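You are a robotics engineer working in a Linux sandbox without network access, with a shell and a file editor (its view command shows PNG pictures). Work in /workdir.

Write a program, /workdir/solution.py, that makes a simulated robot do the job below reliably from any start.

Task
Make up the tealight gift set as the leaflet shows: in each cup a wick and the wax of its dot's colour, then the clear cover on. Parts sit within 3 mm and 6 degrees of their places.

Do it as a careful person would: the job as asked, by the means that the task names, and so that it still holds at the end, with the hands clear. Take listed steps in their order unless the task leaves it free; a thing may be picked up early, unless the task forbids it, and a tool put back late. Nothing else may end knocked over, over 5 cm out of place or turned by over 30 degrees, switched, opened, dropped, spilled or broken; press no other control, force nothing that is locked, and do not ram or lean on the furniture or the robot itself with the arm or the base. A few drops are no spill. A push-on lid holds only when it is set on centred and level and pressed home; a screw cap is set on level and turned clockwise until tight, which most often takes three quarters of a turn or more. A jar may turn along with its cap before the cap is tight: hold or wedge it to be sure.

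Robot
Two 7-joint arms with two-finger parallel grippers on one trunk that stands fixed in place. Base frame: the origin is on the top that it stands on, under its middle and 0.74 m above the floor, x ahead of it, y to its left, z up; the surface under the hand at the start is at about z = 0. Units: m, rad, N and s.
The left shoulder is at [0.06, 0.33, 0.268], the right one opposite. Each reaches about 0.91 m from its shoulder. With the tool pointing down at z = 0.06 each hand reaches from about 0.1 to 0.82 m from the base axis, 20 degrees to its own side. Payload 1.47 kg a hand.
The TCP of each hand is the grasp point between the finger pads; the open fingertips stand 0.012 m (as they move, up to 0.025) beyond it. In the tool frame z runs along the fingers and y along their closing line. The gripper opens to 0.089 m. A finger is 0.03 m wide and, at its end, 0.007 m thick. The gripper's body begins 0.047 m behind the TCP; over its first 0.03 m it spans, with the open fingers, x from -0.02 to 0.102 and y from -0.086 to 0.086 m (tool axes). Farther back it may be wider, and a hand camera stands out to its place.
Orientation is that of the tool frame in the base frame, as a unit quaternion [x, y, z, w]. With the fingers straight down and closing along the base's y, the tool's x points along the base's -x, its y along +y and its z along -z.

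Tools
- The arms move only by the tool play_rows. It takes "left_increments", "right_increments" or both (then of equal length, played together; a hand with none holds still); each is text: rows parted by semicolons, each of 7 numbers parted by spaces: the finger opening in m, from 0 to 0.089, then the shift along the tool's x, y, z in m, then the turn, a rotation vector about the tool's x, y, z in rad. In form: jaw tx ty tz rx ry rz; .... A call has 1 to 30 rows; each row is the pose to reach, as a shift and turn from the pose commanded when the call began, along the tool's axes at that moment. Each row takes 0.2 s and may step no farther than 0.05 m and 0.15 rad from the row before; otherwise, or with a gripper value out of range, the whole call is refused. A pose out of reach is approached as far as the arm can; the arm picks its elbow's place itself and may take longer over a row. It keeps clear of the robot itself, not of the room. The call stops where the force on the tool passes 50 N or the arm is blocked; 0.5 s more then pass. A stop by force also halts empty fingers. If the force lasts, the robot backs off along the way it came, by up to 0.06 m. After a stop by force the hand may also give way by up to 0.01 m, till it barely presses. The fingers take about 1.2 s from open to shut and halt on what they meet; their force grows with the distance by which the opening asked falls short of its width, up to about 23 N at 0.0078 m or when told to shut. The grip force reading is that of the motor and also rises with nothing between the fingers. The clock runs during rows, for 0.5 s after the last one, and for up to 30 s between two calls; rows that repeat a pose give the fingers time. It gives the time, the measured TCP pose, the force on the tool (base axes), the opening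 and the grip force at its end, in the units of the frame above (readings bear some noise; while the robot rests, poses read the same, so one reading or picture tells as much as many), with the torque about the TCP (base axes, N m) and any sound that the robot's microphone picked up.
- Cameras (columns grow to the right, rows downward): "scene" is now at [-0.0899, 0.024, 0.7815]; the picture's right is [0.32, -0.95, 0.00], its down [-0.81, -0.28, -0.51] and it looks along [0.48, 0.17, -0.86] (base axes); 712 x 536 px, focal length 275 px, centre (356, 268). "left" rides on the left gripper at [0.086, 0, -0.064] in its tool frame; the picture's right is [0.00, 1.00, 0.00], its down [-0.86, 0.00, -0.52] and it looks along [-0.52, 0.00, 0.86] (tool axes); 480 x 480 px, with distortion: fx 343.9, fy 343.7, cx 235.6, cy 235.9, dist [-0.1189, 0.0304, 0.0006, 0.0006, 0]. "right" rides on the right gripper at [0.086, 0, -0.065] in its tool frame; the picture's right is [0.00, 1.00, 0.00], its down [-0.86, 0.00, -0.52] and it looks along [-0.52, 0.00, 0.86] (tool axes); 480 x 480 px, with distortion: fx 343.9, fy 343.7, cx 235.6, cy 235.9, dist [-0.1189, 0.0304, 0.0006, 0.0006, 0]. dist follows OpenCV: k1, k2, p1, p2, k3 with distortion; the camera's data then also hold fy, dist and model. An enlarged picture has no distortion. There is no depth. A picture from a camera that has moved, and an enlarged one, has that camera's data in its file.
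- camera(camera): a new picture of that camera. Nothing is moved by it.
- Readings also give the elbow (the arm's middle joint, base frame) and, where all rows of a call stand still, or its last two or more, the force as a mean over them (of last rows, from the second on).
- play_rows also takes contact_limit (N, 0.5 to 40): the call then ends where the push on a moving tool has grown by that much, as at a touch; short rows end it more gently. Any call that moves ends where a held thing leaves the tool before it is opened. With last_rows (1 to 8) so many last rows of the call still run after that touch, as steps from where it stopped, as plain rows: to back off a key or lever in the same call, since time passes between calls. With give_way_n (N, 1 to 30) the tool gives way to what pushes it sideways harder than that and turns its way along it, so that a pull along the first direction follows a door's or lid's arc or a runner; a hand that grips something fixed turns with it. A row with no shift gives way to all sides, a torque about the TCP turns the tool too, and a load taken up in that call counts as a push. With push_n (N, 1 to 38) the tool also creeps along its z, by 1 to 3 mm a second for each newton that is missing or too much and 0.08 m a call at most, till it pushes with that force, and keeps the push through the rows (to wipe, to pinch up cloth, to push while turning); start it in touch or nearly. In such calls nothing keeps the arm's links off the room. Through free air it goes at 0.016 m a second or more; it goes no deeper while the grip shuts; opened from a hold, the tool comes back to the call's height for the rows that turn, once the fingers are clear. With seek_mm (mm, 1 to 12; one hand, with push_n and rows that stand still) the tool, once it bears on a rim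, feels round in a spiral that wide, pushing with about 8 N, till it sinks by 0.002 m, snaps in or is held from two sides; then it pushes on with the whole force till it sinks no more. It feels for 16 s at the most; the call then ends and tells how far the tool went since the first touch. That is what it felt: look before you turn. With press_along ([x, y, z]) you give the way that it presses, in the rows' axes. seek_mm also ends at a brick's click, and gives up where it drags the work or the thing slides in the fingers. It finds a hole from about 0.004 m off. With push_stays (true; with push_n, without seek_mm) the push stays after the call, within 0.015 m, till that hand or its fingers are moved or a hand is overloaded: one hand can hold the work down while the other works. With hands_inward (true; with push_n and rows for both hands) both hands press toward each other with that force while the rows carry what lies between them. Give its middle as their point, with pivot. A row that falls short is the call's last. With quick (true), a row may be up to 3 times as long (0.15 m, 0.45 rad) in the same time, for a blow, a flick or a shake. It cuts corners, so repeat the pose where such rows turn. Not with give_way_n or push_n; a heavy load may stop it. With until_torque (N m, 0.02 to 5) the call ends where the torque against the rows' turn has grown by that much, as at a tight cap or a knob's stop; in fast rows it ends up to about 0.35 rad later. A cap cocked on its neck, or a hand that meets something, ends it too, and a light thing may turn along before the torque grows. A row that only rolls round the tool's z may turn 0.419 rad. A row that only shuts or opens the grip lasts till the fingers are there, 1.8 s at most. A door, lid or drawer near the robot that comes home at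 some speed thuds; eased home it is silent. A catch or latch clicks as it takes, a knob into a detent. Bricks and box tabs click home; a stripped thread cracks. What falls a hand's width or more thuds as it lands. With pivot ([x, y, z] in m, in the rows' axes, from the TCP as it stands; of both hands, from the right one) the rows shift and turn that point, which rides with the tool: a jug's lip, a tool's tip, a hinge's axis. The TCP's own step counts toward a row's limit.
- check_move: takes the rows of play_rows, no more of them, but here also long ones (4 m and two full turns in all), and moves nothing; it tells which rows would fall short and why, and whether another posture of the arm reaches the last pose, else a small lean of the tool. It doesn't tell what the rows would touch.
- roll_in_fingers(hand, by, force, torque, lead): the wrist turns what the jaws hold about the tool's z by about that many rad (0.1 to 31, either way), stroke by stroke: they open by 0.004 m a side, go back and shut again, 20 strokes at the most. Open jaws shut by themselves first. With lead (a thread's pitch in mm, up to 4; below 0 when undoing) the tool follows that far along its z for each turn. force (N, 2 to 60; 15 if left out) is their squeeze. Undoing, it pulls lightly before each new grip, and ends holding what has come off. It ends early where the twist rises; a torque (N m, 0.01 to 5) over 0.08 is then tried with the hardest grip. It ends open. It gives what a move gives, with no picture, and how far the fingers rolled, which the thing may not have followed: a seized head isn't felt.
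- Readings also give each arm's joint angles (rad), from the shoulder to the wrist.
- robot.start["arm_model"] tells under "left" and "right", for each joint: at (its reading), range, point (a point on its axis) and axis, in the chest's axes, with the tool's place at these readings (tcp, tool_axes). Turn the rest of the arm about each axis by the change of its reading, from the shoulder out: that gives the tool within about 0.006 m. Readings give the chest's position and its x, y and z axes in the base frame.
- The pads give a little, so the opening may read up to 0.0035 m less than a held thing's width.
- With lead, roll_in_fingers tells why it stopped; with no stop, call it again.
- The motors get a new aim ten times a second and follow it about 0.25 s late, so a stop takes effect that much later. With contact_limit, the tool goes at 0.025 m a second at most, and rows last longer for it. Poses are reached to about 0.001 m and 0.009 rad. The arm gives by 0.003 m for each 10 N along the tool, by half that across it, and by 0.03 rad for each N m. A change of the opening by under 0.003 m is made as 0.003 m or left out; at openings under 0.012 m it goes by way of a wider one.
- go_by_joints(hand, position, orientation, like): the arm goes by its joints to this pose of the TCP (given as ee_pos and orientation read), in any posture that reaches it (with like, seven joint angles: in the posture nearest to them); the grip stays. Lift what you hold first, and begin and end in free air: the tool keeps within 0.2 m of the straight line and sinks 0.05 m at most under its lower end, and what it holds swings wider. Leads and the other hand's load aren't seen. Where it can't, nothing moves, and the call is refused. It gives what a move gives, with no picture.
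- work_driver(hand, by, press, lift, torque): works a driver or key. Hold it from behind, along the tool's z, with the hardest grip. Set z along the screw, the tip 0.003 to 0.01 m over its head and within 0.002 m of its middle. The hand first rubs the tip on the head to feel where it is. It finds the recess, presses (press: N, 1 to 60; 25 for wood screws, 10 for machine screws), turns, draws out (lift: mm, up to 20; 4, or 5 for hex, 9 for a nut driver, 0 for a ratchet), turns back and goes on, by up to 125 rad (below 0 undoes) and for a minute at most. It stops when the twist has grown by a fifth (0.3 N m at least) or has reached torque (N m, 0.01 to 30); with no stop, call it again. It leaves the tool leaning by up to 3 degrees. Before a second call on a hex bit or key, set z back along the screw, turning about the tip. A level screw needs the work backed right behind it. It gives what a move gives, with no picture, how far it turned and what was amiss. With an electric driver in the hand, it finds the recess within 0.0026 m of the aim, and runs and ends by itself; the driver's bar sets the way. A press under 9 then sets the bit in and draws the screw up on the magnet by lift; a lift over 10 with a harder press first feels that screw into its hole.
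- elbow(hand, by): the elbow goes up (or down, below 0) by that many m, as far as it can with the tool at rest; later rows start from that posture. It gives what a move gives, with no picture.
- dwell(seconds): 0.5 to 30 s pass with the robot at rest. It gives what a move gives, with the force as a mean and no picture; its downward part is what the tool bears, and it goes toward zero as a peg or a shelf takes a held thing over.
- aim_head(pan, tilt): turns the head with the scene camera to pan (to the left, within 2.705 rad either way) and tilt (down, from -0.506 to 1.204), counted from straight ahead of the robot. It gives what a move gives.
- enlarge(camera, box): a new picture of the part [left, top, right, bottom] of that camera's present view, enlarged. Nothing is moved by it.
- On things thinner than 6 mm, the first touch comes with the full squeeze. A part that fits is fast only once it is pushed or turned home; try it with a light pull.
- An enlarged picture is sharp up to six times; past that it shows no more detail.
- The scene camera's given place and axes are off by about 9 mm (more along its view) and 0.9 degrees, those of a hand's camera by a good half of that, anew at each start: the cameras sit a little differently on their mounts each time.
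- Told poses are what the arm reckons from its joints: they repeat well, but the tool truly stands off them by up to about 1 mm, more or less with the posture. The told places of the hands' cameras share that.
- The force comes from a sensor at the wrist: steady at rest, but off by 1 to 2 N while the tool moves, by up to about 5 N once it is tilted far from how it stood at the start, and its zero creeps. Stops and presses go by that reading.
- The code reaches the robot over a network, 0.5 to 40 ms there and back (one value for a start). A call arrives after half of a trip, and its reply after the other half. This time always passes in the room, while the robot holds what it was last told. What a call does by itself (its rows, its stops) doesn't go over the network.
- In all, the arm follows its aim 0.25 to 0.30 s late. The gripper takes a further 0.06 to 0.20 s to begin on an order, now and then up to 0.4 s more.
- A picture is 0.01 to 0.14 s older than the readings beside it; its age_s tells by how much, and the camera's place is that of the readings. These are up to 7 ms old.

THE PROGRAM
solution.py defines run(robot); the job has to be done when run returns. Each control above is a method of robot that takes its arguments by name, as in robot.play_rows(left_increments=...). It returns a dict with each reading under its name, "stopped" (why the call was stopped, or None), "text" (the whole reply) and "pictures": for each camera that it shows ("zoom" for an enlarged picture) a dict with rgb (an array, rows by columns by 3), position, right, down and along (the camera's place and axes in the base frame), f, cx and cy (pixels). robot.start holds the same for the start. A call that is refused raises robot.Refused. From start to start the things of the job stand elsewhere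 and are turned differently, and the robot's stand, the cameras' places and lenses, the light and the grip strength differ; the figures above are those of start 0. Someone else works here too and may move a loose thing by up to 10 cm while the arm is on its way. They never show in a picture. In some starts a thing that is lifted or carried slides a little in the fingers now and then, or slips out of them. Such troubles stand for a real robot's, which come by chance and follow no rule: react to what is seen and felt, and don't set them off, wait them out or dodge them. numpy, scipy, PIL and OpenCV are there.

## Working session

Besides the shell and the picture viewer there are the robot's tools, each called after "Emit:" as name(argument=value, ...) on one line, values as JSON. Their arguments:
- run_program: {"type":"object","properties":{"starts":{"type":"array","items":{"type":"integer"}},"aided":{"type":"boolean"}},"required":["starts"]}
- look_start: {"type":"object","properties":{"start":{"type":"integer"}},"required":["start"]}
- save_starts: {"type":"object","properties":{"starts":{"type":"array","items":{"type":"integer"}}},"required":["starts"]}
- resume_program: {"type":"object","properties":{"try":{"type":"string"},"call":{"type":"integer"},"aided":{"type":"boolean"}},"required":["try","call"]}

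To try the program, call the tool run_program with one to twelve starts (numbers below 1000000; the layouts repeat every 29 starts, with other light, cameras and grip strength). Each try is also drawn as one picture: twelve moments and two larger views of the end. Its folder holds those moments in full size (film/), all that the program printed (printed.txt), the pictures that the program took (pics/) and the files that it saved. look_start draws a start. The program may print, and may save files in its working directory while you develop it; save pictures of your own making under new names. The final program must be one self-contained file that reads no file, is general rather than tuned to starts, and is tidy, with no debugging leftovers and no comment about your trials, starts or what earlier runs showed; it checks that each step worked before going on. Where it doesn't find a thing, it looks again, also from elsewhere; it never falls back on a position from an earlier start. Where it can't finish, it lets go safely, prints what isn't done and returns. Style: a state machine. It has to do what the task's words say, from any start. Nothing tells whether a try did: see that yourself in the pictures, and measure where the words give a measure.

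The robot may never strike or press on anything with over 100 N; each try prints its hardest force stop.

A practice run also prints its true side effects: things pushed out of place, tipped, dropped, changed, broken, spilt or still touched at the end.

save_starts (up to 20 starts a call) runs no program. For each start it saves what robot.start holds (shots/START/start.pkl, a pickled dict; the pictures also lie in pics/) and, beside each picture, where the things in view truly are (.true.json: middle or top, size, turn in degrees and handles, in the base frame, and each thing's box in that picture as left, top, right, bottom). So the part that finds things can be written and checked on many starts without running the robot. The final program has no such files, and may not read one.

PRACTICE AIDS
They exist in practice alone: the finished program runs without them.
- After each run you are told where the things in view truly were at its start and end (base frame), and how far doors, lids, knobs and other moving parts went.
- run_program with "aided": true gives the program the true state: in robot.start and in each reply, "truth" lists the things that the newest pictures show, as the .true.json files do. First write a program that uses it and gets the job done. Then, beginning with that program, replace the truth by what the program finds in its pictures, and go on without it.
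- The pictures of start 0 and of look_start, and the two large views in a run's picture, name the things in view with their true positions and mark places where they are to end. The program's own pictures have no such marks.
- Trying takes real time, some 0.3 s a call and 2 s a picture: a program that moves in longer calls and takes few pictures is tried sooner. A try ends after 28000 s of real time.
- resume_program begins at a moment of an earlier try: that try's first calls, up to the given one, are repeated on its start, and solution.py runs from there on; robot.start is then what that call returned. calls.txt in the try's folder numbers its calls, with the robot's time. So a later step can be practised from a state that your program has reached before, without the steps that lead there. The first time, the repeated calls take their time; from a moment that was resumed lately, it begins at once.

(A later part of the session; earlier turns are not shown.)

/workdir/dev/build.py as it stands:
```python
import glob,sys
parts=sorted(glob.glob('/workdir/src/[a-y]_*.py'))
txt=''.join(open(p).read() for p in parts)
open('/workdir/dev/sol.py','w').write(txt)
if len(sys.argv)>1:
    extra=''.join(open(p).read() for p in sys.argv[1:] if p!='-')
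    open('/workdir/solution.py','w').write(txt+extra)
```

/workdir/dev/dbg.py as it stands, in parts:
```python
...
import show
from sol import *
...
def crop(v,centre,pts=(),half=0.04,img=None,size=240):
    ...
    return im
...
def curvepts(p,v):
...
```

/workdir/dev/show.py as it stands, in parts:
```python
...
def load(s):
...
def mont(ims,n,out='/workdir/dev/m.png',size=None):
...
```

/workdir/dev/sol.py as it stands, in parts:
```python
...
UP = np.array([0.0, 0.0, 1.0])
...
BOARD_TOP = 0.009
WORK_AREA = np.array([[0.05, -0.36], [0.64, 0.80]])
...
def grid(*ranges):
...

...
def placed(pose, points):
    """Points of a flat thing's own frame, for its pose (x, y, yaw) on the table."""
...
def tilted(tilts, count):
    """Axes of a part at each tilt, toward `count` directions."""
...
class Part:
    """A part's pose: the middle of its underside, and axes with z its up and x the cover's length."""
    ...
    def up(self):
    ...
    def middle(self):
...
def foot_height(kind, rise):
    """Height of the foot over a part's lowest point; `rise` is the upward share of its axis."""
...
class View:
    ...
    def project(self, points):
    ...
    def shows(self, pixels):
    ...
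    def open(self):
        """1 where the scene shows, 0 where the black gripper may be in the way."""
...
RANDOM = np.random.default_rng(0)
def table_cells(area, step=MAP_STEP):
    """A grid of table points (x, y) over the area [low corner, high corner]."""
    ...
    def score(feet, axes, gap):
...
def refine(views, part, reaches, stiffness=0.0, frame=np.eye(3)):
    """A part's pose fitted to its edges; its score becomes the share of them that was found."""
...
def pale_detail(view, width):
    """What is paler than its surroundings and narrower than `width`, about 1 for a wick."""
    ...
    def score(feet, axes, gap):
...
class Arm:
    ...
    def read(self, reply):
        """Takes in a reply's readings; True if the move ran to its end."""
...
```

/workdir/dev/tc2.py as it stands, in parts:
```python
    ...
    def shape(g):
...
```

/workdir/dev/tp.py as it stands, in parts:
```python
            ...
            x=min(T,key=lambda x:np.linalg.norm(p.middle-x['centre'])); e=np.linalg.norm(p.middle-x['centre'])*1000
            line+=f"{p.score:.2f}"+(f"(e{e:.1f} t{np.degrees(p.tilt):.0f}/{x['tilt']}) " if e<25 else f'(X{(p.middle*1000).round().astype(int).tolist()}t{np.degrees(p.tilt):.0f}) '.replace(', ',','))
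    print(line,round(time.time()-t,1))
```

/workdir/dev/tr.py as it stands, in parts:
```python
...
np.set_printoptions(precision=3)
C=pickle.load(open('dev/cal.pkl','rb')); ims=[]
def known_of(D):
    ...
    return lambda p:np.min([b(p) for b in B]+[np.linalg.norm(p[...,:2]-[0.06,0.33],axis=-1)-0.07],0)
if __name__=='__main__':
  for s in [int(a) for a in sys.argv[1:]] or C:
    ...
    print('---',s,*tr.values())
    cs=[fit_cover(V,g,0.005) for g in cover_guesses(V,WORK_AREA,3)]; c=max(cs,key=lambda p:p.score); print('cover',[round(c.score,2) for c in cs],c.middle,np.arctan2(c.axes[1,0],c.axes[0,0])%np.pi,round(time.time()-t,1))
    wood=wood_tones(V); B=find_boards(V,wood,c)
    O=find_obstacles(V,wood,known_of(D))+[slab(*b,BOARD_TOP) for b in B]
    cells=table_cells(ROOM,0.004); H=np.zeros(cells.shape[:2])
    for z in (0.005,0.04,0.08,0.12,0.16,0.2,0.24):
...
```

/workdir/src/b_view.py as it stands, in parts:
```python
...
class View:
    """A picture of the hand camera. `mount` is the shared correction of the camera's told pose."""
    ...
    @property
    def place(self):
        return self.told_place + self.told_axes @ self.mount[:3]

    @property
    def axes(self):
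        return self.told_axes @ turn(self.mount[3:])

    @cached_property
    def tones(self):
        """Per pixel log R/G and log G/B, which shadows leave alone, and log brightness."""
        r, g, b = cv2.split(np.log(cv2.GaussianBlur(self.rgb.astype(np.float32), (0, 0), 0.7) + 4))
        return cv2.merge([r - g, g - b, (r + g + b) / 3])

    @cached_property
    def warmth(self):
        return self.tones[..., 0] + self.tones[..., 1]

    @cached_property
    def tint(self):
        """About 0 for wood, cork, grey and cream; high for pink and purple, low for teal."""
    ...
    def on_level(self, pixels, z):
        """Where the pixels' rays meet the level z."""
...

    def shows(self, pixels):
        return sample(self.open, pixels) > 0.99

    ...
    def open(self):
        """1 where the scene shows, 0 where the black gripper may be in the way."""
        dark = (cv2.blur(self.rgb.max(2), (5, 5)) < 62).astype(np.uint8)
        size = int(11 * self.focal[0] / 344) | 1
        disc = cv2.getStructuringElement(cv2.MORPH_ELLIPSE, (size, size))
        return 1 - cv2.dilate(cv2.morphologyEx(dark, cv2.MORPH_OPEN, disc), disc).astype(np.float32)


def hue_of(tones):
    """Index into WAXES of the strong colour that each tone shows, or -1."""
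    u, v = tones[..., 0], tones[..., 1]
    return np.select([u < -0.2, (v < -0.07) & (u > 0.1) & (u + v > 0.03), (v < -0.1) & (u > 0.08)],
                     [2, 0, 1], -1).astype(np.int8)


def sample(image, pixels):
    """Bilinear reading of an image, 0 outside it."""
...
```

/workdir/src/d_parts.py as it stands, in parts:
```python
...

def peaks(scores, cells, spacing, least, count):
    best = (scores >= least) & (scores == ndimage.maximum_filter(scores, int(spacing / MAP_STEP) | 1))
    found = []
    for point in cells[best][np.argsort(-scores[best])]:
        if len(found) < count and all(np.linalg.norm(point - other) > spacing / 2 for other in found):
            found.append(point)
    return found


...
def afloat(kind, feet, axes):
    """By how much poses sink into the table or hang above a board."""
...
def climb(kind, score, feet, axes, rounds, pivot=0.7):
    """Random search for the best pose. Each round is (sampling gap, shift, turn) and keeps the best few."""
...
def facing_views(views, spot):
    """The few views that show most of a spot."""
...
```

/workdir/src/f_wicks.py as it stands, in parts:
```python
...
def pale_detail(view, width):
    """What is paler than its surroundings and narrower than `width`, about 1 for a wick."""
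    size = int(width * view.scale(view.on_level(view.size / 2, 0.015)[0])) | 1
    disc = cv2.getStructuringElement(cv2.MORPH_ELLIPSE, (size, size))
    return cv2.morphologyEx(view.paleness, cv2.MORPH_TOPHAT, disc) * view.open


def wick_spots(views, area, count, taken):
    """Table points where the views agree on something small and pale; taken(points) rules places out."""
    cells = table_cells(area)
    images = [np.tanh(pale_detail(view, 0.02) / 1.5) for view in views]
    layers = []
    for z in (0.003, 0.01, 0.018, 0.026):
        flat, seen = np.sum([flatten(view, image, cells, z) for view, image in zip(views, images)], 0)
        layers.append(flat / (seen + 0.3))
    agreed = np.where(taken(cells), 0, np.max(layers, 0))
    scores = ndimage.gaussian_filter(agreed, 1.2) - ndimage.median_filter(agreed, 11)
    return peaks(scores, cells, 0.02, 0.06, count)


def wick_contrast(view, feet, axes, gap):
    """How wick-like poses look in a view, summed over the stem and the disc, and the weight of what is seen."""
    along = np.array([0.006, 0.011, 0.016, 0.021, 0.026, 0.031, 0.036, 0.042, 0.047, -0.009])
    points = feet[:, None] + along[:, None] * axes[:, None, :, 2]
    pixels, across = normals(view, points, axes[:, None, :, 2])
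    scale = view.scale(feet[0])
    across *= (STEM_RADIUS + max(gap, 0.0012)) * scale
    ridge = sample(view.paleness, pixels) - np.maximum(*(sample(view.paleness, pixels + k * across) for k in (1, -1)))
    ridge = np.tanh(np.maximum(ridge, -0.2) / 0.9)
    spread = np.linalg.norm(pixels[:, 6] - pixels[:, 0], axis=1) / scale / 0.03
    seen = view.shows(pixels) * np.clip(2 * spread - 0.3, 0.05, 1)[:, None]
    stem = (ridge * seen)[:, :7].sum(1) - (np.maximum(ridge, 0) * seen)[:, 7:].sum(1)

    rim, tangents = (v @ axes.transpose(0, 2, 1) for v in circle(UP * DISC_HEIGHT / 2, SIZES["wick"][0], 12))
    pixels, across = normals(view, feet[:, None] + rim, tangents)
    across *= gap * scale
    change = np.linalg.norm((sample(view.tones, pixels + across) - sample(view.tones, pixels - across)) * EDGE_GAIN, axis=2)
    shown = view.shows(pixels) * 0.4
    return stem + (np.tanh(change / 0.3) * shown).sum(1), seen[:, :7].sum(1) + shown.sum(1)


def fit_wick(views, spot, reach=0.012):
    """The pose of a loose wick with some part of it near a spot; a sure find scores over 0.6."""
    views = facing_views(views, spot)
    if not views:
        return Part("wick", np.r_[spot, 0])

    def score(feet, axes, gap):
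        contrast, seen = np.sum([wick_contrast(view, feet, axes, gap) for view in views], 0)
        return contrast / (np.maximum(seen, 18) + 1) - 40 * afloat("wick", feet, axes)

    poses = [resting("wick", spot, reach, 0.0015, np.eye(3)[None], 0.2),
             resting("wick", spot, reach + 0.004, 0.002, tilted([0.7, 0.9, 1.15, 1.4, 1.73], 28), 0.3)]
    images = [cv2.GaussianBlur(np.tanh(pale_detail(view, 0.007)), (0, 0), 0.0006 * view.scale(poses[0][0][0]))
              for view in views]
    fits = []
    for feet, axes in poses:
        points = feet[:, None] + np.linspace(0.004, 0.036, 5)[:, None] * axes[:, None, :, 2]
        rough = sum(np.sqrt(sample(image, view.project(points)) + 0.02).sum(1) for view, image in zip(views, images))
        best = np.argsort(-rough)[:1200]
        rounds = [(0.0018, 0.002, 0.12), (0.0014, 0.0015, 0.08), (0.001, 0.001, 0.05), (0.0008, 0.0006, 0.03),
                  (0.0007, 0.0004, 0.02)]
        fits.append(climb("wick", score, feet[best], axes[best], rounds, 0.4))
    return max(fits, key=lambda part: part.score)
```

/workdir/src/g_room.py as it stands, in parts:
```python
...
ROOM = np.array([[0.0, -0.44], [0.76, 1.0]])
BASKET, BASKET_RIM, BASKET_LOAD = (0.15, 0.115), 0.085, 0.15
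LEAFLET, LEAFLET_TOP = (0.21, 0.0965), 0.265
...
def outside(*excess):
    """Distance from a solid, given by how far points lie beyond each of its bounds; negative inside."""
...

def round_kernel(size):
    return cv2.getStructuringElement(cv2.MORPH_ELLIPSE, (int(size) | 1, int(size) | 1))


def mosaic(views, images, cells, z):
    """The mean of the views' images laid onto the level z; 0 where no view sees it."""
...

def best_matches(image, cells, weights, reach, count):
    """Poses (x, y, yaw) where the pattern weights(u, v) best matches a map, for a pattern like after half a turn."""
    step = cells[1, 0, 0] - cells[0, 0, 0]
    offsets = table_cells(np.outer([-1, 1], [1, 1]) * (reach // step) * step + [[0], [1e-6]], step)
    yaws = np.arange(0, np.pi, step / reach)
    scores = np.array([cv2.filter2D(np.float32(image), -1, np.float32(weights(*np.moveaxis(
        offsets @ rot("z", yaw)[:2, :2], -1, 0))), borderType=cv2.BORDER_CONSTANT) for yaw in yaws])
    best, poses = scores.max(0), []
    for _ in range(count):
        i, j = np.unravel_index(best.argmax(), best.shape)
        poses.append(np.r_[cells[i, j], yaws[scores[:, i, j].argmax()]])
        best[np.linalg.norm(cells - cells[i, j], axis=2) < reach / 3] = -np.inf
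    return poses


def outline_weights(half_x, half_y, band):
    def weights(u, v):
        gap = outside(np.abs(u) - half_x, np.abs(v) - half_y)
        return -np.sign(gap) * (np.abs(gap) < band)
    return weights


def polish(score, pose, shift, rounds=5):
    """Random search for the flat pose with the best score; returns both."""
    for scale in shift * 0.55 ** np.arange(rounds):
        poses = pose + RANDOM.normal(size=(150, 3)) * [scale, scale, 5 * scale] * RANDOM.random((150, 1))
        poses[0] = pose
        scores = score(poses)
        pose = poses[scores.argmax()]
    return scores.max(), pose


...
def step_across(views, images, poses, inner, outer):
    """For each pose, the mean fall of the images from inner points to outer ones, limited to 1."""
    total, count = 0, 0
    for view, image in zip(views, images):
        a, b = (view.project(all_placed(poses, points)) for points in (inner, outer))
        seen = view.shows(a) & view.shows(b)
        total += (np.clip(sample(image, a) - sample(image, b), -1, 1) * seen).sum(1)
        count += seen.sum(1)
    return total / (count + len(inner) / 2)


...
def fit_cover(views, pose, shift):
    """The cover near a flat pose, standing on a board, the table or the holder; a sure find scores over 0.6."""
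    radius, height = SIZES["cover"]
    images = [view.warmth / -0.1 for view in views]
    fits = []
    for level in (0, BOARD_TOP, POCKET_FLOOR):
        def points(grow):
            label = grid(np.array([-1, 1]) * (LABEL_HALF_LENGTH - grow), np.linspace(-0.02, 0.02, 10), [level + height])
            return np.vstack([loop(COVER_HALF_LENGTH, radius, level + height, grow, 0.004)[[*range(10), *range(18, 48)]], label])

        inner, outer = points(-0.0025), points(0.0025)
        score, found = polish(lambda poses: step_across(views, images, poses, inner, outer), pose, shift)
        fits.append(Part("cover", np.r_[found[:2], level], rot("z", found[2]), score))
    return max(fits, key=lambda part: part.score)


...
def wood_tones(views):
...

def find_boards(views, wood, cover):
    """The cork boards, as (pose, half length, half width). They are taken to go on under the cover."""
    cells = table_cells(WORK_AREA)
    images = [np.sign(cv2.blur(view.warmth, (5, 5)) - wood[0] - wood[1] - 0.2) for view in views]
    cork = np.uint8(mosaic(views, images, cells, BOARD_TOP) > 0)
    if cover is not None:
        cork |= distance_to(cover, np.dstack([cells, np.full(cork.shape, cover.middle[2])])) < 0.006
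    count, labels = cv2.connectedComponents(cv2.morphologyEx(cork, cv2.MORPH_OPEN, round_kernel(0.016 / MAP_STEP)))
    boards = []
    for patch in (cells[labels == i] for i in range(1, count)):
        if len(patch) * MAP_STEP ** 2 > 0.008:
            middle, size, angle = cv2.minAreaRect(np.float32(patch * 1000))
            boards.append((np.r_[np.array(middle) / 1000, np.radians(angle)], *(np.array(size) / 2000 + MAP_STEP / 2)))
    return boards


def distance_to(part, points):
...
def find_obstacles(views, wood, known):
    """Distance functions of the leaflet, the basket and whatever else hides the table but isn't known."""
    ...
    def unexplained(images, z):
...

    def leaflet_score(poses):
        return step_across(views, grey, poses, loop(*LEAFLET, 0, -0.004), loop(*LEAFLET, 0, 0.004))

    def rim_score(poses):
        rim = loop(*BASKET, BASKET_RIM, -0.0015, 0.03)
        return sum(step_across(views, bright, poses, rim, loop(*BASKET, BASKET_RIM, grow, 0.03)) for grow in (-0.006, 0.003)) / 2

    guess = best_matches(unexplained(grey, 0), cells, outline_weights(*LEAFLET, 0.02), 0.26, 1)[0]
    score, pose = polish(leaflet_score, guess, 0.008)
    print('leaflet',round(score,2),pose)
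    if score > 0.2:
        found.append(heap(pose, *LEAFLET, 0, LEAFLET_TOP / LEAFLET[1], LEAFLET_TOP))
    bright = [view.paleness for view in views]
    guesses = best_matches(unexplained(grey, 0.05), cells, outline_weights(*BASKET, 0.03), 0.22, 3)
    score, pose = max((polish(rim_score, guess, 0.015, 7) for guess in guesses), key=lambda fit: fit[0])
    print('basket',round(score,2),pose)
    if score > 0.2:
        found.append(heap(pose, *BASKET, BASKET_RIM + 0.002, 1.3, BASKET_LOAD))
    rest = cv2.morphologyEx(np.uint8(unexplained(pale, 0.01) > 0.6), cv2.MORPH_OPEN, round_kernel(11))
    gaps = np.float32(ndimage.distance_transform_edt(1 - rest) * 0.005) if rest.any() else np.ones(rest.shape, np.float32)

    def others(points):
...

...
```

View /workdir/dev/m.png

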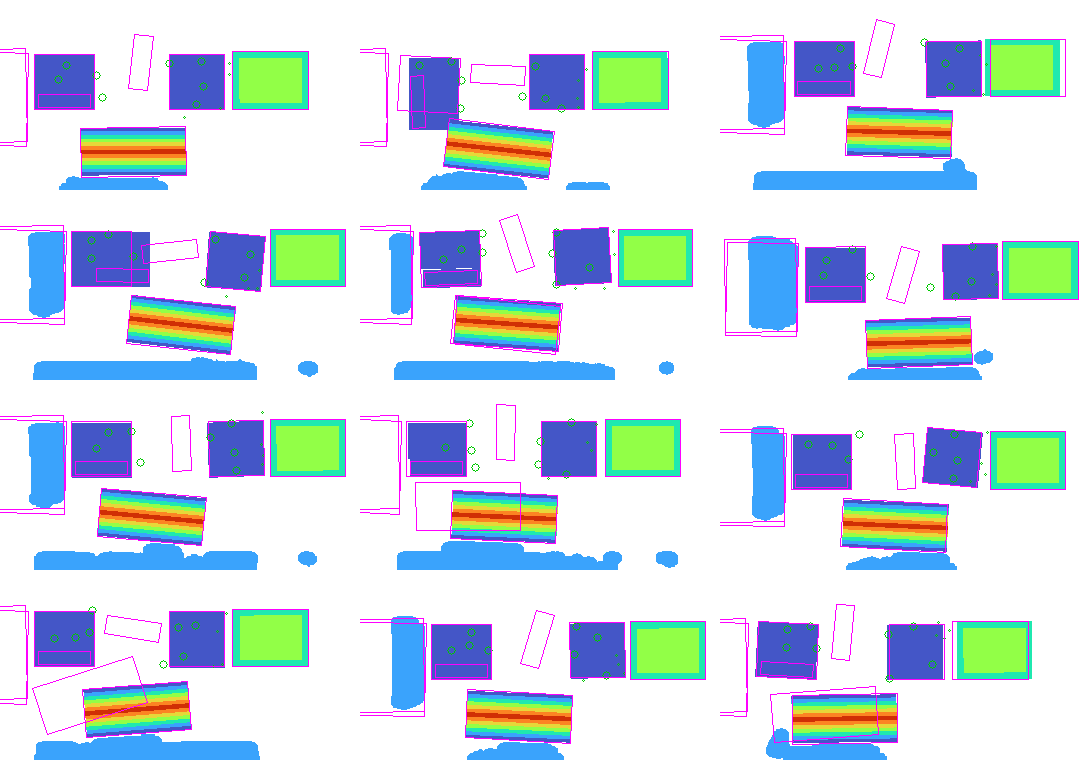

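```bash
cd /workdir && python3 - <<'E'
p='/workdir/src/g_room.py'; s=open(p).read()
s=s.replace('''def find_boards(views, wood, cover):
    """The cork boards, as (pose, half length, half width). They are taken to go on under the cover."""''','''def find_boards(views, wood):
    """The cork boards, as (pose, half length, half width)."""''')
s=s.replace('''    if cover is not None:
        cork |= distance_to(cover, np.dstack([cells, np.full(cork.shape, cover.middle[2])])) < 0.006
''','').replace("> 0.008:\n            middle","> 0.004:\n            middle")
s=s.replace('''def polish(score, pose, shift, rounds=5):
    """Random search for the flat pose with the best score; returns both."""
    for scale in shift * 0.55 ** np.arange(rounds):
        poses = pose + RANDOM.normal(size=(150, 3)) * [scale, scale, 5 * scale] * RANDOM.random((150, 1))
        poses[0] = pose
        scores = score(poses)
''','''def polish(score, pose, reach, steps=2):
    """Searches ever finer grids for the flat pose with the best score; returns both."""
    for _ in range(4):
        shifts = np.linspace(-reach, reach, 2 * steps + 1)
        poses = pose + grid(shifts, shifts, np.linspace(-3, 3, 5) * min(reach, 0.01))
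        reach, steps = 0.8 * reach / steps, 2
        scores = score(poses)
''')
s=s.replace("for view, image in zip(views, images):\n        a, b =","for view, image in zip(views, images):\n        if not view.shows(view.project(placed(poses[0], inner))).any():\n            continue\n        a, b =")
s=s.replace("total, count = 0, 0\n","total, count = np.zeros((2, len(poses)))\n")
s=s.replace("polish(leaflet_score, guess, 0.008)","polish(leaflet_score, guess, 0.012, 3)")
s=s.replace("(polish(rim_score, guess, 0.015, 7) for guess in guesses)","(polish(rim_score, guess, 0.032, 10) for guess in guesses)").replace("0.22, 3)","0.22, 2)")
open(p,'w').write(s)
p='/workdir/dev/tr.py'; s=open(p).read()
s=s.replace("find_boards(V,wood,c)","find_boards(V,wood)").replace("fit_cover(V,g,0.005)","fit_cover(V,g,0.006)").replace("[round(c.score,2) for c in cs]","np.array([c.score for c in cs])")
s=s.replace("    cells=table_cells(ROOM,0.004)","    print(round(time.time()-t,1)); cells=table_cells(ROOM,0.004)")
open(p,'w').write(s)
E
python3 dev/build.py && time python3 dev/tr.py 9 10 11 28 1 15 | paste - - - - - | cut -c1-330
```

```text
--- 9 [0.594 0.114 0.133 1.449] [0.32  0.64  0.043 1.571] [ 0.406 -0.21   0.032  0.035]	cover [0.815 0.257 0.129] [ 0.407 -0.21   0.032] 0.028105230769230796 1.9	leaflet 0.45 [0.595 0.112 1.461]	basket 0.54 [0.318 0.639 1.594]	7.1
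--- 10 [0.529 0.275 0.133 1.536] [0.27  0.79  0.043 1.571] [ 0.35  -0.026  0.032  1.571]	cover [0.891 0.282 0.176] [ 0.347 -0.028  0.032] 1.5666387692307704 1.9	leaflet 0.53 [0.527 0.277 1.543]	basket 0.57 [0.269 0.789 1.574]	6.7
--- 11 [0.537 0.282 0.133 1.466] [0.27  0.79  0.043 1.571] [0.34  0.047 0.032 1.553]	cover [0.905 0.253 0.61 ] [0.338 0.047 0.032] 1.5399987692307704 1.8	leaflet 0.55 [0.536 0.283 1.453]	basket 0.56 [0.269 0.788 1.577]	6.6
--- 28 [0.594 0.058 0.133 1.588] [0.32  0.64  0.043 1.571] [ 0.397 -0.175  0.032  1.518]	cover [0.833 0.332 0.233] [ 0.395 -0.179  0.032] 1.515036307692309 1.7	leaflet 0.45 [0.593 0.055 1.59 ]	basket 0.46 [0.318 0.637 1.594]	7.0
--- 1 [0.606 0.092 0.133 1.588] [0.32  0.64  0.043 1.571] [ 0.401 -0.185  0.032  1.571]	cover [0.833 0.277 0.625] [ 0.399 -0.184  0.032] 1.5605907692307703 1.7	leaflet 0.42 [0.605 0.092 1.573]	basket 0.37 [0.353 0.606 0.008]	7.1
--- 15 [0.608 0.354 0.133 1.606] [0.32  0.84  0.043 1.571] [0.412 0.02  0.032 1.571]	cover [0.898 0.415 0.634] [0.412 0.019 0.032] 1.5621747692307706 2.1	leaflet 0.42 [0.608 0.355 1.592]	basket 0.53 [0.32  0.839 1.565]	7.1
real	0m43.161s
user	0m42.865s
sys	0m0.996s
```

```bash
cd /workdir && python3 - <<'E'
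p='/workdir/src/g_room.py'; s=open(p).read()
s=s.replace('''    bright = [view.paleness for view in views]
    guesses = best_matches(unexplained(grey, 0.05), cells, outline_weights(*BASKET, 0.03), 0.22, 2)
    score, pose = max((polish(rim_score, guess, 0.032, 10) for guess in guesses), key=lambda fit: fit[0])
''','''    bright = [view.paleness for view in views]
    ridges = [cv2.blur(np.tanh(pale_detail(view, 0.011)), (5, 5)) * (image > 0) for view, image in zip(views, grey)]
    guesses = best_matches(np.maximum(unexplained(ridges, BASKET_RIM), 0), cells, rim_weights, 0.2, 3)
    score, pose = max((polish(rim_score, guess, 0.006, 3) for guess in guesses), key=lambda fit: fit[0])
''')
s=s.replace('''def outline_weights(half_x, half_y, band):
    def weights(u, v):
        gap = outside(np.abs(u) - half_x, np.abs(v) - half_y)
        return -np.sign(gap) * (np.abs(gap) < band)
    return weights
''','''def leaflet_weights(u, v):
    gap = outside(np.abs(u) - LEAFLET[0], np.abs(v) - LEAFLET[1])
    return -np.sign(gap) * (np.abs(gap) < 0.02)


def rim_weights(u, v):
    gap = outside(np.abs(u) - BASKET[0] + 0.025, np.abs(v) - BASKET[1] + 0.025) - 0.0235
    return np.exp(-(gap / 0.004) ** 2) - 0.4 * np.exp(-(gap / 0.01) ** 2)
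''').replace("outline_weights(*LEAFLET, 0.02)","leaflet_weights")
s=s.replace("    for _ in range(4):\n        shifts","    for _ in range(5):\n        shifts").replace("reach, steps = 0.8 * reach / steps, 2","reach, steps = reach / 2, 2")
open(p,'w').write(s)
E
python3 dev/build.py && (python3 dev/tr.py 1 9 10 11 13 15 > /tmp/a.txt & python3 dev/tr.py 21 22 24 25 27 28 > /tmp/b.txt; wait; cat /tmp/a.txt /tmp/b.txt)| paste - - - - - | cut -c1-330
```

```text
--- 1 [0.606 0.092 0.133 1.588] [0.32  0.64  0.043 1.571] [ 0.401 -0.185  0.032  1.571]	cover [0.833 0.277 0.625] [ 0.399 -0.185  0.032] 1.5607932692307704 2.3	leaflet 0.42 [0.606 0.094 1.585]	basket 0.71 [0.319 0.64  1.574]	7.4
--- 9 [0.594 0.114 0.133 1.449] [0.32  0.64  0.043 1.571] [ 0.406 -0.21   0.032  0.035]	cover [0.814 0.264 0.129] [ 0.407 -0.21   0.032] 0.018394230769230795 1.9	leaflet 0.45 [0.595 0.113 1.462]	basket 0.72 [0.318 0.638 1.575]	6.9
--- 10 [0.529 0.275 0.133 1.536] [0.27  0.79  0.043 1.571] [ 0.35  -0.026  0.032  1.571]	cover [0.891 0.282 0.177] [ 0.347 -0.028  0.032] 1.5669807692307707 2.0	leaflet 0.53 [0.527 0.277 1.543]	basket 0.58 [0.269 0.789 1.566]	6.7
--- 11 [0.537 0.282 0.133 1.466] [0.27  0.79  0.043 1.571] [0.34  0.047 0.032 1.553]	cover [0.905 0.253 0.609] [0.338 0.047 0.032] 1.5394182692307707 2.2	leaflet 0.55 [0.536 0.284 1.453]	basket 0.56 [0.269 0.788 1.575]	7.9
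--- 13 [0.532 0.15  0.133 1.501] [0.27  0.74  0.043 1.571] [ 0.35  -0.077  0.032  1.606]	cover [0.889 0.219 0.278] [ 0.349 -0.078  0.032] 1.5977500000000013 1.9	leaflet 0.52 [0.533 0.146 1.499]	basket 0.6 [0.27  0.739 1.569]	6.6
--- 15 [0.608 0.354 0.133 1.606] [0.32  0.84  0.043 1.571] [0.412 0.02  0.032 1.571]	cover [0.898 0.414 0.634] [0.412 0.019 0.032] 1.5613557692307705 2.9	leaflet 0.42 [0.608 0.355 1.592]	basket 0.54 [0.319 0.839 1.571]	9.1
--- 21 [0.545 0.165 0.133 1.484] [0.27  0.79  0.043 1.571] [ 0.351 -0.035  0.032  1.571]	cover [0.891 0.25  0.205] [ 0.352 -0.036  0.032] 1.5641682692307706 2.8	leaflet 0.56 [0.546 0.163 1.476]	basket 0.54 [0.271 0.789 1.577]	7.9
--- 22 [0.546 0.134 0.133 1.518] [0.27  0.69  0.043 1.571] [ 0.351 -0.135  0.032  1.571]	cover [0.856 0.306 0.182] [ 0.35  -0.133  0.032] 1.5664182692307704 1.8	leaflet 0.5 [0.545 0.137 1.525]	basket 0.67 [0.27  0.691 1.568]	6.7
--- 24 [0.58  0.255 0.133 1.518] [0.32  0.79  0.043 1.571] [ 0.401 -0.035  0.032  1.571]	cover [0.891 0.638 0.259] [ 0.401 -0.034  0.032] 1.5669807692307707 2.0	leaflet 0.47 [0.581 0.258 1.526]	basket 0.61 [0.32  0.791 1.573]	6.7
--- 25 [0.556 0.106 0.133 1.641] [0.27  0.64  0.043 1.571] [ 0.351 -0.185  0.032  1.571]	cover [0.828 0.313 0.358] [ 0.351 -0.182  0.032] 1.5675432692307705 2.0	leaflet 0.48 [0.556 0.108 1.648]	basket 0.71 [0.269 0.641 1.573]	7.0
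--- 27 [0.584 0.194 0.133 1.518] [0.32  0.79  0.043 1.571] [ 0.401 -0.035  0.032  1.571]	cover [0.89  0.206 0.293] [ 0.401 -0.036  0.032] 1.57485576923077 2.0	leaflet 0.5 [0.585 0.193 1.526]	basket 0.58 [0.322 0.79  1.573]	6.8
--- 28 [0.594 0.058 0.133 1.588] [0.32  0.64  0.043 1.571] [ 0.397 -0.175  0.032  1.518]	cover [0.833 0.332 0.234] [ 0.395 -0.179  0.032] 1.515004807692309 2.6	leaflet 0.45 [0.593 0.055 1.586]	basket 0.66 [0.319 0.638 1.572]	9.1
```

```bash
cd /workdir && python3 - <<'E'
p='/workdir/src/f_wicks.py'; s=open(p).read()
i=s.index('def wick_spots'); j=s.index('def wick_contrast'); k=s.index('def fit_wick')
s=s[:i]+'''def wick_guesses(views, area, count, taken):
    """Standing, leaning or lying poses along which the views agree on a pale line; taken(points) rules places out."""
    step = 0.002
    cells = table_cells(area, step)
    free = ~taken(np.dstack([cells, np.full(cells.shape[:2], 0.015)]))
    lines = [cv2.GaussianBlur(np.tanh(np.maximum(pale_detail(view, 0.007) - 0.3, 0) * 2), (0, 0), 0.0007 * view.table_scale)
             for view in views]
    blots = [np.tanh(np.maximum(pale_detail(view, 0.02) - 0.7, 0)) for view in views]
    levels = np.arange(0.003, 0.045, 0.004)
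    layers = [np.pad(np.sqrt(mosaic(views, lines, cells, z, free) + 0.01), 20) for z in levels]
    axes = np.concatenate([[np.eye(3)] * 2, tilted([0.7, 0.9, 1.15, 1.4], 32), tilted([1.73] * 2, 32)])
    heights = foot_height("wick", axes[:, 2, 2])
    heights[[1, *range(-32, 0)]] += BOARD_TOP
    best, which = np.zeros(free.shape), np.zeros(free.shape, int)
    for n, (axis, height) in enumerate(zip(axes[:, :, 2], heights)):
        score = 0
        for x, y, z in np.outer([0.008, 0.014, 0.02, 0.026, 0.032], axis) + UP * height:
            layer = layers[np.abs(levels - z).argmin()]
            score = score + layer[20 + round(x / step):, 20 + round(y / step):][:len(best), :best.shape[1]] / 5
        if n < 2:
            score += 0.3 * mosaic(views, blots, cells, height + 0.001, free)
        which[score > best] = n
        best = np.maximum(best, score)
    guesses = []
    for _ in range(count):
        i, j = np.unravel_index((best * free).argmax(), best.shape)
        guesses.append(Part("wick", np.r_[cells[i, j], heights[which[i, j]]], axes[which[i, j]]))
        best[np.linalg.norm(cells - cells[i, j], axis=2) < 0.014] = 0
    return guesses


'''+s[j:k]+'''def fit_wick(views, guess):
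    """The pose of a wick near a guess; a sure find scores over 0.6."""
    views = facing_views(views, guess.middle[:2])
    if not views:
        return guess

    def score(feet, axes, gap):
        contrast, seen = np.sum([wick_contrast(view, feet, axes, gap) for view in views], 0)
        return contrast / (np.maximum(seen, 18) + 1) - 40 * afloat("wick", feet, axes)

    feet = guess.foot + np.outer(np.arange(-6, 6) * 0.002, guess.up)
    rounds = [(0.0018, 0.003, 0.15), (0.0018, 0.002, 0.12), (0.0014, 0.0015, 0.08), (0.001, 0.001, 0.05),
              (0.0008, 0.0006, 0.03), (0.0007, 0.0004, 0.02)]
    return climb("wick", score, feet, np.tile(guess.axes, (12, 1, 1)), rounds, 0.5)
'''
s=s.replace('''    size = int(width * view.scale(view.on_level(view.size / 2, 0.015)[0])) | 1
    disc = cv2.getStructuringElement(cv2.MORPH_ELLIPSE, (size, size))
    return cv2.morphologyEx(view.paleness, cv2.MORPH_TOPHAT, disc) * view.open''','''    return cv2.morphologyEx(view.paleness, cv2.MORPH_TOPHAT, round_kernel(width * view.table_scale)) * view.open''')
open(p,'w').write(s)

p='/workdir/src/g_room.py'; s=open(p).read()
i=s.index('def round_kernel'); j=s.index('def best_matches')
s=s[:i]+s[j:]
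s=s.replace("np.clip(sample(image, a) - sample(image, b), -1, 1)","np.tanh(sample(image, a) - sample(image, b))").replace("from inner points to outer ones, limited to 1","from inner points to outer ones, up to 1")
s=s.replace("view.warmth / -0.1 for","view.warmth / -0.12 for")
open(p,'w').write(s)

p='/workdir/src/b_view.py'; s=open(p).read()
s=s.replace('''    def shows(self, pixels):''','''    @cached_property
    def table_scale(self):
        return self.scale(self.on_level(self.size / 2, 0.015)[0])

    def shows(self, pixels):''')
s=s.replace('''        size = int(11 * self.focal[0] / 344) | 1
        disc = cv2.getStructuringElement(cv2.MORPH_ELLIPSE, (size, size))
''','''        disc = round_kernel(self.focal[0] / 31)
''')
s=s.replace('''def hue_of(tones):''','''def round_kernel(size):
    return cv2.getStructuringElement(cv2.MORPH_ELLIPSE, (int(size) | 1, int(size) | 1))


def hue_of(tones):''')
open(p,'w').write(s)

p='/workdir/src/d_parts.py'; s=open(p).read()
s=s.replace('''def peaks(''','''def mosaic(views, images, cells, z, wanted=True):
    """The mean of the views' images laid onto the level z; 0 where no view sees it."""
    total, count = np.zeros((2,) + cells.shape[:2], np.float32)
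    for view, image in zip(views, images):
        corners = view.on_level(grid([0, view.size[0]], [0, view.size[1]]), z)[:, :2]
        near = wanted & ((cells >= corners.min(0)) & (cells <= corners.max(0))).all(2)
        pixels = view.project(np.c_[cells[near], np.full(near.sum(), z)])
        seen = view.shows(pixels)
        total[near] += sample(image, pixels) * seen
        count[near] += seen
    return total / np.maximum(count, 1)


def peaks(''')
open(p,'w').write(s)
E
cat > dev/tw.py <<'E'
import sys; sys.path.insert(0,'dev')
from dbg import *
from tr import known_of
import io,contextlib
np.set_printoptions(precision=1)
C=pickle.load(open('dev/cal.pkl','rb')); ims=[]
def desc(P,T):
    line=''
    for p in P:
        x=min(T,key=lambda x:np.linalg.norm(p.middle-x['centre'])); e=np.linalg.norm(p.middle-x['centre'])*1000
        line+=f"{p.score:.2f}"+(f"(e{e:.1f} t{np.degrees(p.tilt):.0f}/{x['tilt']}) " if e<15 else f'(X{(p.middle*1000).round().astype(int).tolist()}t{np.degrees(p.tilt):.0f}) '.replace(', ',','))
    return line
if __name__=='__main__':
  for s in [int(a) for a in sys.argv[1:]] or C:
    D=show.load(s); mount,h=C[s]
    V=[View(d['pic'],mount,None) for d in D['data'] if d['tag'] in('survey','high')]
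    T=[x for x in D['things'] if 'wick' in x['name']]
    kn=known_of(D)
    with contextlib.redirect_stdout(io.StringIO()): O=find_obstacles(V,wood_tones(V),kn)
    taken=lambda p:np.min([kn(p)-0.003]+[o(p) for o in O],0)<0.001
    t=time.time()
    S=wick_guesses(V,WORK_AREA,14,taken); t1=time.time()-t
    rank=[int(np.argmax([np.linalg.norm(sp.middle[:2]-x['centre'][:2])<0.012 for sp in S]+[True])) for x in T]
    P=[fit_wick(V,sp) for sp in S]
    print(s,rank,desc(sorted(P,key=lambda p:-p.score)[:8],T),round(t1,1),round(time.time()-t,1),flush=True)
E
python3 dev/build.py && (python3 dev/tw.py 1 9 10 11 13 15 > /tmp/a.txt & python3 dev/tw.py 21 22 24 25 27 28 > /tmp/b.txt; wait; cat /tmp/a.txt /tmp/b.txt)
```

```text
1 [3, 11, 5, 0] 0.73(e1.9 t0/0) 0.72(e1.7 t97/99) 0.66(e1.0 t43/49) 0.60(e0.7 t36/39) 0.49(e2.1 t90/99) 0.48(e1.2 t113/49) 0.45(X[186,604,23]t38) 0.42(X[186,595,24]t36)  3.8 5.2
9 [3, 2, 0, 1] 0.72(e1.7 t1/0) 0.70(e1.7 t2/0) 0.62(e2.4 t2/0) 0.39(e3.6 t2/0) 0.38(X[186,684,19]t60) 0.37(X[183,690,10]t81) 0.36(X[185,676,18]t57) 0.36(X[181,695,4]t97)  4.0 5.4
10 [1, 2, 3, 8] 0.73(e2.2 t0/0) 0.65(e3.2 t1/0) 0.61(e3.0 t0/0) 0.56(e5.0 t74/50) 0.45(e5.5 t19/0) 0.44(e10.9 t33/0) 0.38(X[253,608,22]t6) 0.36(e4.6 t17/0)  3.5 4.9
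11 [7, 1, 3, 2] 0.78(e2.7 t98/99) 0.74(e2.6 t1/0) 0.69(e2.2 t1/0) 0.69(e2.4 t0/0) 0.49(e3.0 t86/99) 0.46(e7.1 t23/0) 0.34(X[66,-8,27]t47) 0.34(X[145,659,26]t9)  3.5 4.4
13 [14, 10, 13, 3] 0.84(e2.3 t58/64) 0.79(e4.1 t88/64) 0.56(e4.2 t69/64) 0.52(e2.5 t1/0) 0.44(X[384,727,22]t41) 0.39(X[385,710,26]t17) 0.37(X[122,627,22]t55) 0.36(X[116,626,10]t84)  2.7 4.0
15 [0, 1, 2, 3] 0.72(e1.6 t2/0) 0.72(e1.8 t1/0) 0.72(e1.5 t1/0) 0.57(e11.1 t33/0) 0.57(e11.1 t33/0) 0.53(e7.6 t22/0) 0.44(e10.1 t30/0) 0.43(X[182,784,9]t79)  2.6 3.5
21 [3, 1, 2, 5] 0.71(e2.1 t1/0) 0.69(e1.8 t2/0) 0.64(e1.5 t1/0) 0.55(e1.5 t98/99) 0.50(e4.0 t17/0) 0.47(e6.5 t19/0) 0.43(e4.9 t18/0) 0.33(X[304,599,17]t49)  3.5 4.7
22 [14, 1, 0, 2] 0.71(e1.8 t1/0) 0.64(e1.6 t1/0) 0.51(e1.5 t1/0) 0.46(X[222,-279,20]t51) 0.43(X[158,529,19]t21) 0.37(X[226,-281,17]t71) 0.36(X[118,566,14]t106) 0.36(X[209,-281,16]t71)  3.4 4.3
24 [4, 9, 1, 0] 0.68(e2.0 t97/99) 0.68(e2.7 t1/0) 0.59(e7.0 t84/99) 0.55(e4.5 t1/0) 0.49(e4.8 t30/42) 0.48(e3.4 t37/42) 0.45(e1.1 t5/0) 0.41(X[187,738,19]t39)  3.2 4.8
25 [2, 1, 0, 14] 0.66(e1.9 t1/0) 0.65(e1.6 t1/0) 0.59(e1.9 t3/0) 0.40(X[118,621,16]t55) 0.38(X[126,476,17]t52) 0.38(X[124,480,17]t49) 0.38(e9.5 t25/0) 0.37(X[120,501,19]t52)  2.6 3.3
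27 [1, 8, 0, 2] 0.71(e2.6 t1/0) 0.68(e2.2 t1/0) 0.66(e1.9 t2/0) 0.50(e2.0 t2/0) 0.44(X[190,718,24]t50) 0.41(X[186,719,12]t99) 0.41(e6.5 t20/0) 0.40(e14.9 t38/0)  3.6 4.8
28 [0, 2, 1, 14] 0.65(e4.0 t2/0) 0.61(e3.4 t1/0) 0.45(e6.4 t10/0) 0.44(e6.0 t12/0) 0.42(X[188,580,27]t44) 0.41(e8.0 t16/0) 0.38(X[187,690,25]t61) 0.38(X[184,692,14]t82)  3.1 4.0
```

```bash
cd /workdir && cat > dev/tw3.py <<'E'
import sys; sys.path.insert(0,'dev')
from dbg import *
from tw import desc,C
for s in [int(a) for a in sys.argv[1:]] or C:
    D=show.load(s); mount,h=C[s]; line=''
    for x in [x for x in D['things'] if 'wick' in x['name']]:
        V=[View(d['pic'],mount,None) for d in D['data'] if d['tag']=='part' and d['extra']['centre']==x['centre']]
        if not V: continue
        c=np.array(x['centre'][:2]); t=time.time()
        S=wick_guesses(V,c+np.array([[-.035,-.035],[.035,.035]]),3,lambda p:p[...,0]<0)
        P=sorted([fit_wick(V,g) for g in S],key=lambda p:-p.score+3*np.linalg.norm(p.middle-x['centre']))
        r=refine(V,P[0],(0.001,0.0005,0.0003),np.array([30,30,30,1,1,100]))
        line+=f'| {len(V)}v '+desc(P[:1]+[r],[x])+f'low {(r.foot[2]-foot_height("wick",r.up[2]))*1000:.1f} '
    print(s,line,round(time.time()-t,1),flush=True)
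E
(python3 dev/tw3.py 1 9 10 11 13 15 > /tmp/a.txt & python3 dev/tw3.py 21 22 24 25 27 28 > /tmp/b.txt; wait; cat /tmp/a.txt /tmp/b.txt)
```

```text
1 | 1v 0.55(e12.4 t104/99) 0.96(e5.6 t101/99) low 3.7 | 3v 0.83(e1.4 t37/39) 0.83(e1.0 t38/39) low -0.0 | 3v 0.83(e1.9 t50/49) 0.67(e2.4 t50/49) low -2.1 | 3v 0.77(e2.5 t1/0) 0.75(e1.9 t1/0) low 9.9  1.1
9 | 3v 0.72(e2.6 t2/0) 0.59(e1.6 t0/0) low 0.7 | 3v 0.79(e1.6 t1/0) 0.70(e1.4 t0/0) low 9.5 | 3v 0.78(e1.8 t1/0) 0.65(e1.4 t0/0) low 9.8 | 3v 0.75(e1.3 t0/0) 0.61(e1.0 t0/0) low 8.9  1.8
10 | 3v 0.78(e1.7 t1/0) 0.84(e1.5 t0/0) low 9.4 | 3v 0.67(e1.5 t1/0) 0.68(e1.1 t0/0) low 0.2 | 3v 0.78(e2.0 t1/0) 0.80(e1.9 t0/0) low 9.9 | 3v 0.84(e1.9 t49/50) 0.88(e1.9 t49/50) low -0.5  1.4
11 | 1v 0.14(X[454,442,15]t105) 0.11(X[458,443,10]t107) low 3.7 | 2v 0.77(e2.8 t1/0) 0.98(e2.5 t1/0) low 10.0 | 3v 0.77(e2.0 t1/0) 0.82(e1.7 t0/0) low 9.6 | 3v 0.77(e2.6 t2/0) 0.75(e2.0 t0/0) low 9.3  1.8
13 | 3v 0.63(e2.3 t1/0) 0.88(e1.7 t0/0) low 1.1 | 1v 0.45(e10.9 t6/0) 0.90(e9.2 t2/0) low 8.4 | 3v 0.57(e2.8 t68/48) 0.65(e2.2 t66/48) low 2.2 | 3v 0.86(e4.0 t65/64) 0.77(e3.5 t64/64) low -1.2  1.3
15 | 3v 0.77(e1.8 t1/0) 0.73(e1.2 t1/0) low 9.9 | 3v 0.74(e2.2 t1/0) 0.72(e1.9 t1/0) low 10.3 | 3v 0.75(e1.6 t1/0) 0.56(e1.8 t1/0) low 10.4 | 3v 0.62(e1.6 t2/0) 0.74(e1.8 t1/0) low 10.3  1.2
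21 | 3v 0.75(e2.0 t2/0) 0.67(e1.7 t1/0) low 10.1 | 3v 0.77(e1.4 t1/0) 0.76(e1.8 t0/0) low 10.1 | 3v 0.75(e2.0 t2/0) 0.70(e2.3 t1/0) low 10.0 | 3v 0.85(e1.7 t96/99) 0.71(e1.6 t97/99) low -0.0  2.0
22 | 2v 0.49(e7.6 t4/0) 0.79(e7.7 t2/0) low 6.9 | 3v 0.77(e2.3 t1/0) 0.80(e1.6 t0/0) low 9.8 | 3v 0.77(e1.4 t2/0) 0.78(e1.7 t0/0) low 10.0 | 3v 0.65(e1.7 t1/0) 0.82(e1.7 t0/0) low 10.3  1.6
24 | 3v 0.86(e1.9 t97/99) 0.74(e2.2 t99/99) low 0.5 | 3v 0.39(e8.8 t8/42) 0.50(e9.4 t9/42) low 0.1 | 3v 0.63(e2.1 t2/0) 0.80(e2.1 t1/0) low 1.1 | 3v 0.77(e2.7 t1/0) 0.74(e2.6 t0/0) low 10.0  1.2
25 | 3v 0.77(e1.4 t2/0) 0.70(e1.8 t0/0) low 10.6 | 3v 0.78(e1.7 t0/0) 0.66(e1.5 t1/0) low 9.0 | 3v 0.76(e2.0 t1/0) 0.65(e1.9 t0/0) low 10.4 | 3v 0.52(e2.8 t6/0) 0.52(e2.3 t5/0) low 0.2  1.2
27 | 3v 0.77(e2.6 t1/0) 0.79(e3.0 t1/0) low 10.8 | 2v 0.73(e3.1 t1/0) 0.89(e2.6 t1/0) low 1.6 | 3v 0.76(e2.9 t2/0) 0.77(e3.3 t1/0) low 11.4 | 3v 0.77(e2.7 t2/0) 0.64(e2.4 t1/0) low 10.3  1.2
28 | 3v 0.77(e3.5 t2/0) 0.74(e3.8 t1/0) low 11.2 | 3v 0.46(e6.8 t15/0) 0.46(e7.3 t15/0) low -0.2 | 3v 0.76(e4.0 t2/0) 0.76(e3.4 t0/0) low 10.6 | 3v 0.86(e3.3 t43/46) 0.73(e3.2 t45/46) low -0.4  1.2
```

```bash
cd /workdir && cat > /tmp/t.py <<'E'
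import sys; sys.path.insert(0,'dev')
from dbg import *
from tw import desc,C
ims=[]
for s,i in [(13,2),(24,1),(25,3),(28,1),(22,0),(28,0),(27,2),(9,1)]:
    D=show.load(s); mount,h=C[s]; line=''
    x=[x for x in D['things'] if 'wick' in x['name']][i]
    V=[View(d['pic'],mount,None) for d in D['data'] if d['tag']=='part' and d['extra']['centre']==x['centre']]
    c=np.array(x['centre'][:2]); t=time.time()
    S=wick_guesses(V,c+np.array([[-.035,-.035],[.035,.035]]),3,lambda p:p[...,0]<0)
    P=sorted([fit_wick(V,g) for g in S],key=lambda p:-p.score+3*np.linalg.norm(p.middle-x['centre']))
    r=refine(V,P[0],(0.001,0.0005,0.0003),np.array([30,30,30,1,1,100]))
    H=[t for t in D['things'] if 'holder' in t['name']][0]; yaw=np.radians(H['yaw'])
    tr=np.array(H['centre'][:2])+0.0048*np.array([-np.sin(yaw),np.cos(yaw)])
    print(s,x['centre'],(r.middle-x['centre'])*1000,'holder',(h[:2]-tr)*1000)
    for v in (V*2)[:3]: ims.append(crop(v,x['centre'],[(curvepts(r,v),(255,0,0))],half=0.03,size=260))
show.mont(ims,6)
E
python3 /tmp/t.py
```

```text
13 [0.256, 0.576, 0.018] [ 2.2 -2.5 -4.8] holder [ 0.4 -2. ]
24 [0.21, 0.627, 0.018] [ 3.2 -7.5  1.7] holder [1.1 1.1]
25 [0.171, 0.465, 0.019] [-0.   1.   0.3] holder [-0.2  1.3]
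28 [0.207, 0.431, 0.019] [ 0.5 -6.1  0.9] holder [-0.9 -3.1]
22 [0.394, 0.31, 0.019] [-2.7 -1.2  7.1] holder [1.  1.2]
28 [0.261, 0.424, 0.028] [-0.9 -2.9  2.2] holder [-0.9 -3.1]
27 [0.341, 0.584, 0.028] [ 2.1 -0.9  2.4] holder [1.3 0.1]
9 [0.322, 0.433, 0.028] [ 0.  -1.2  0.6] holder [ 0.5 -1.1]
```

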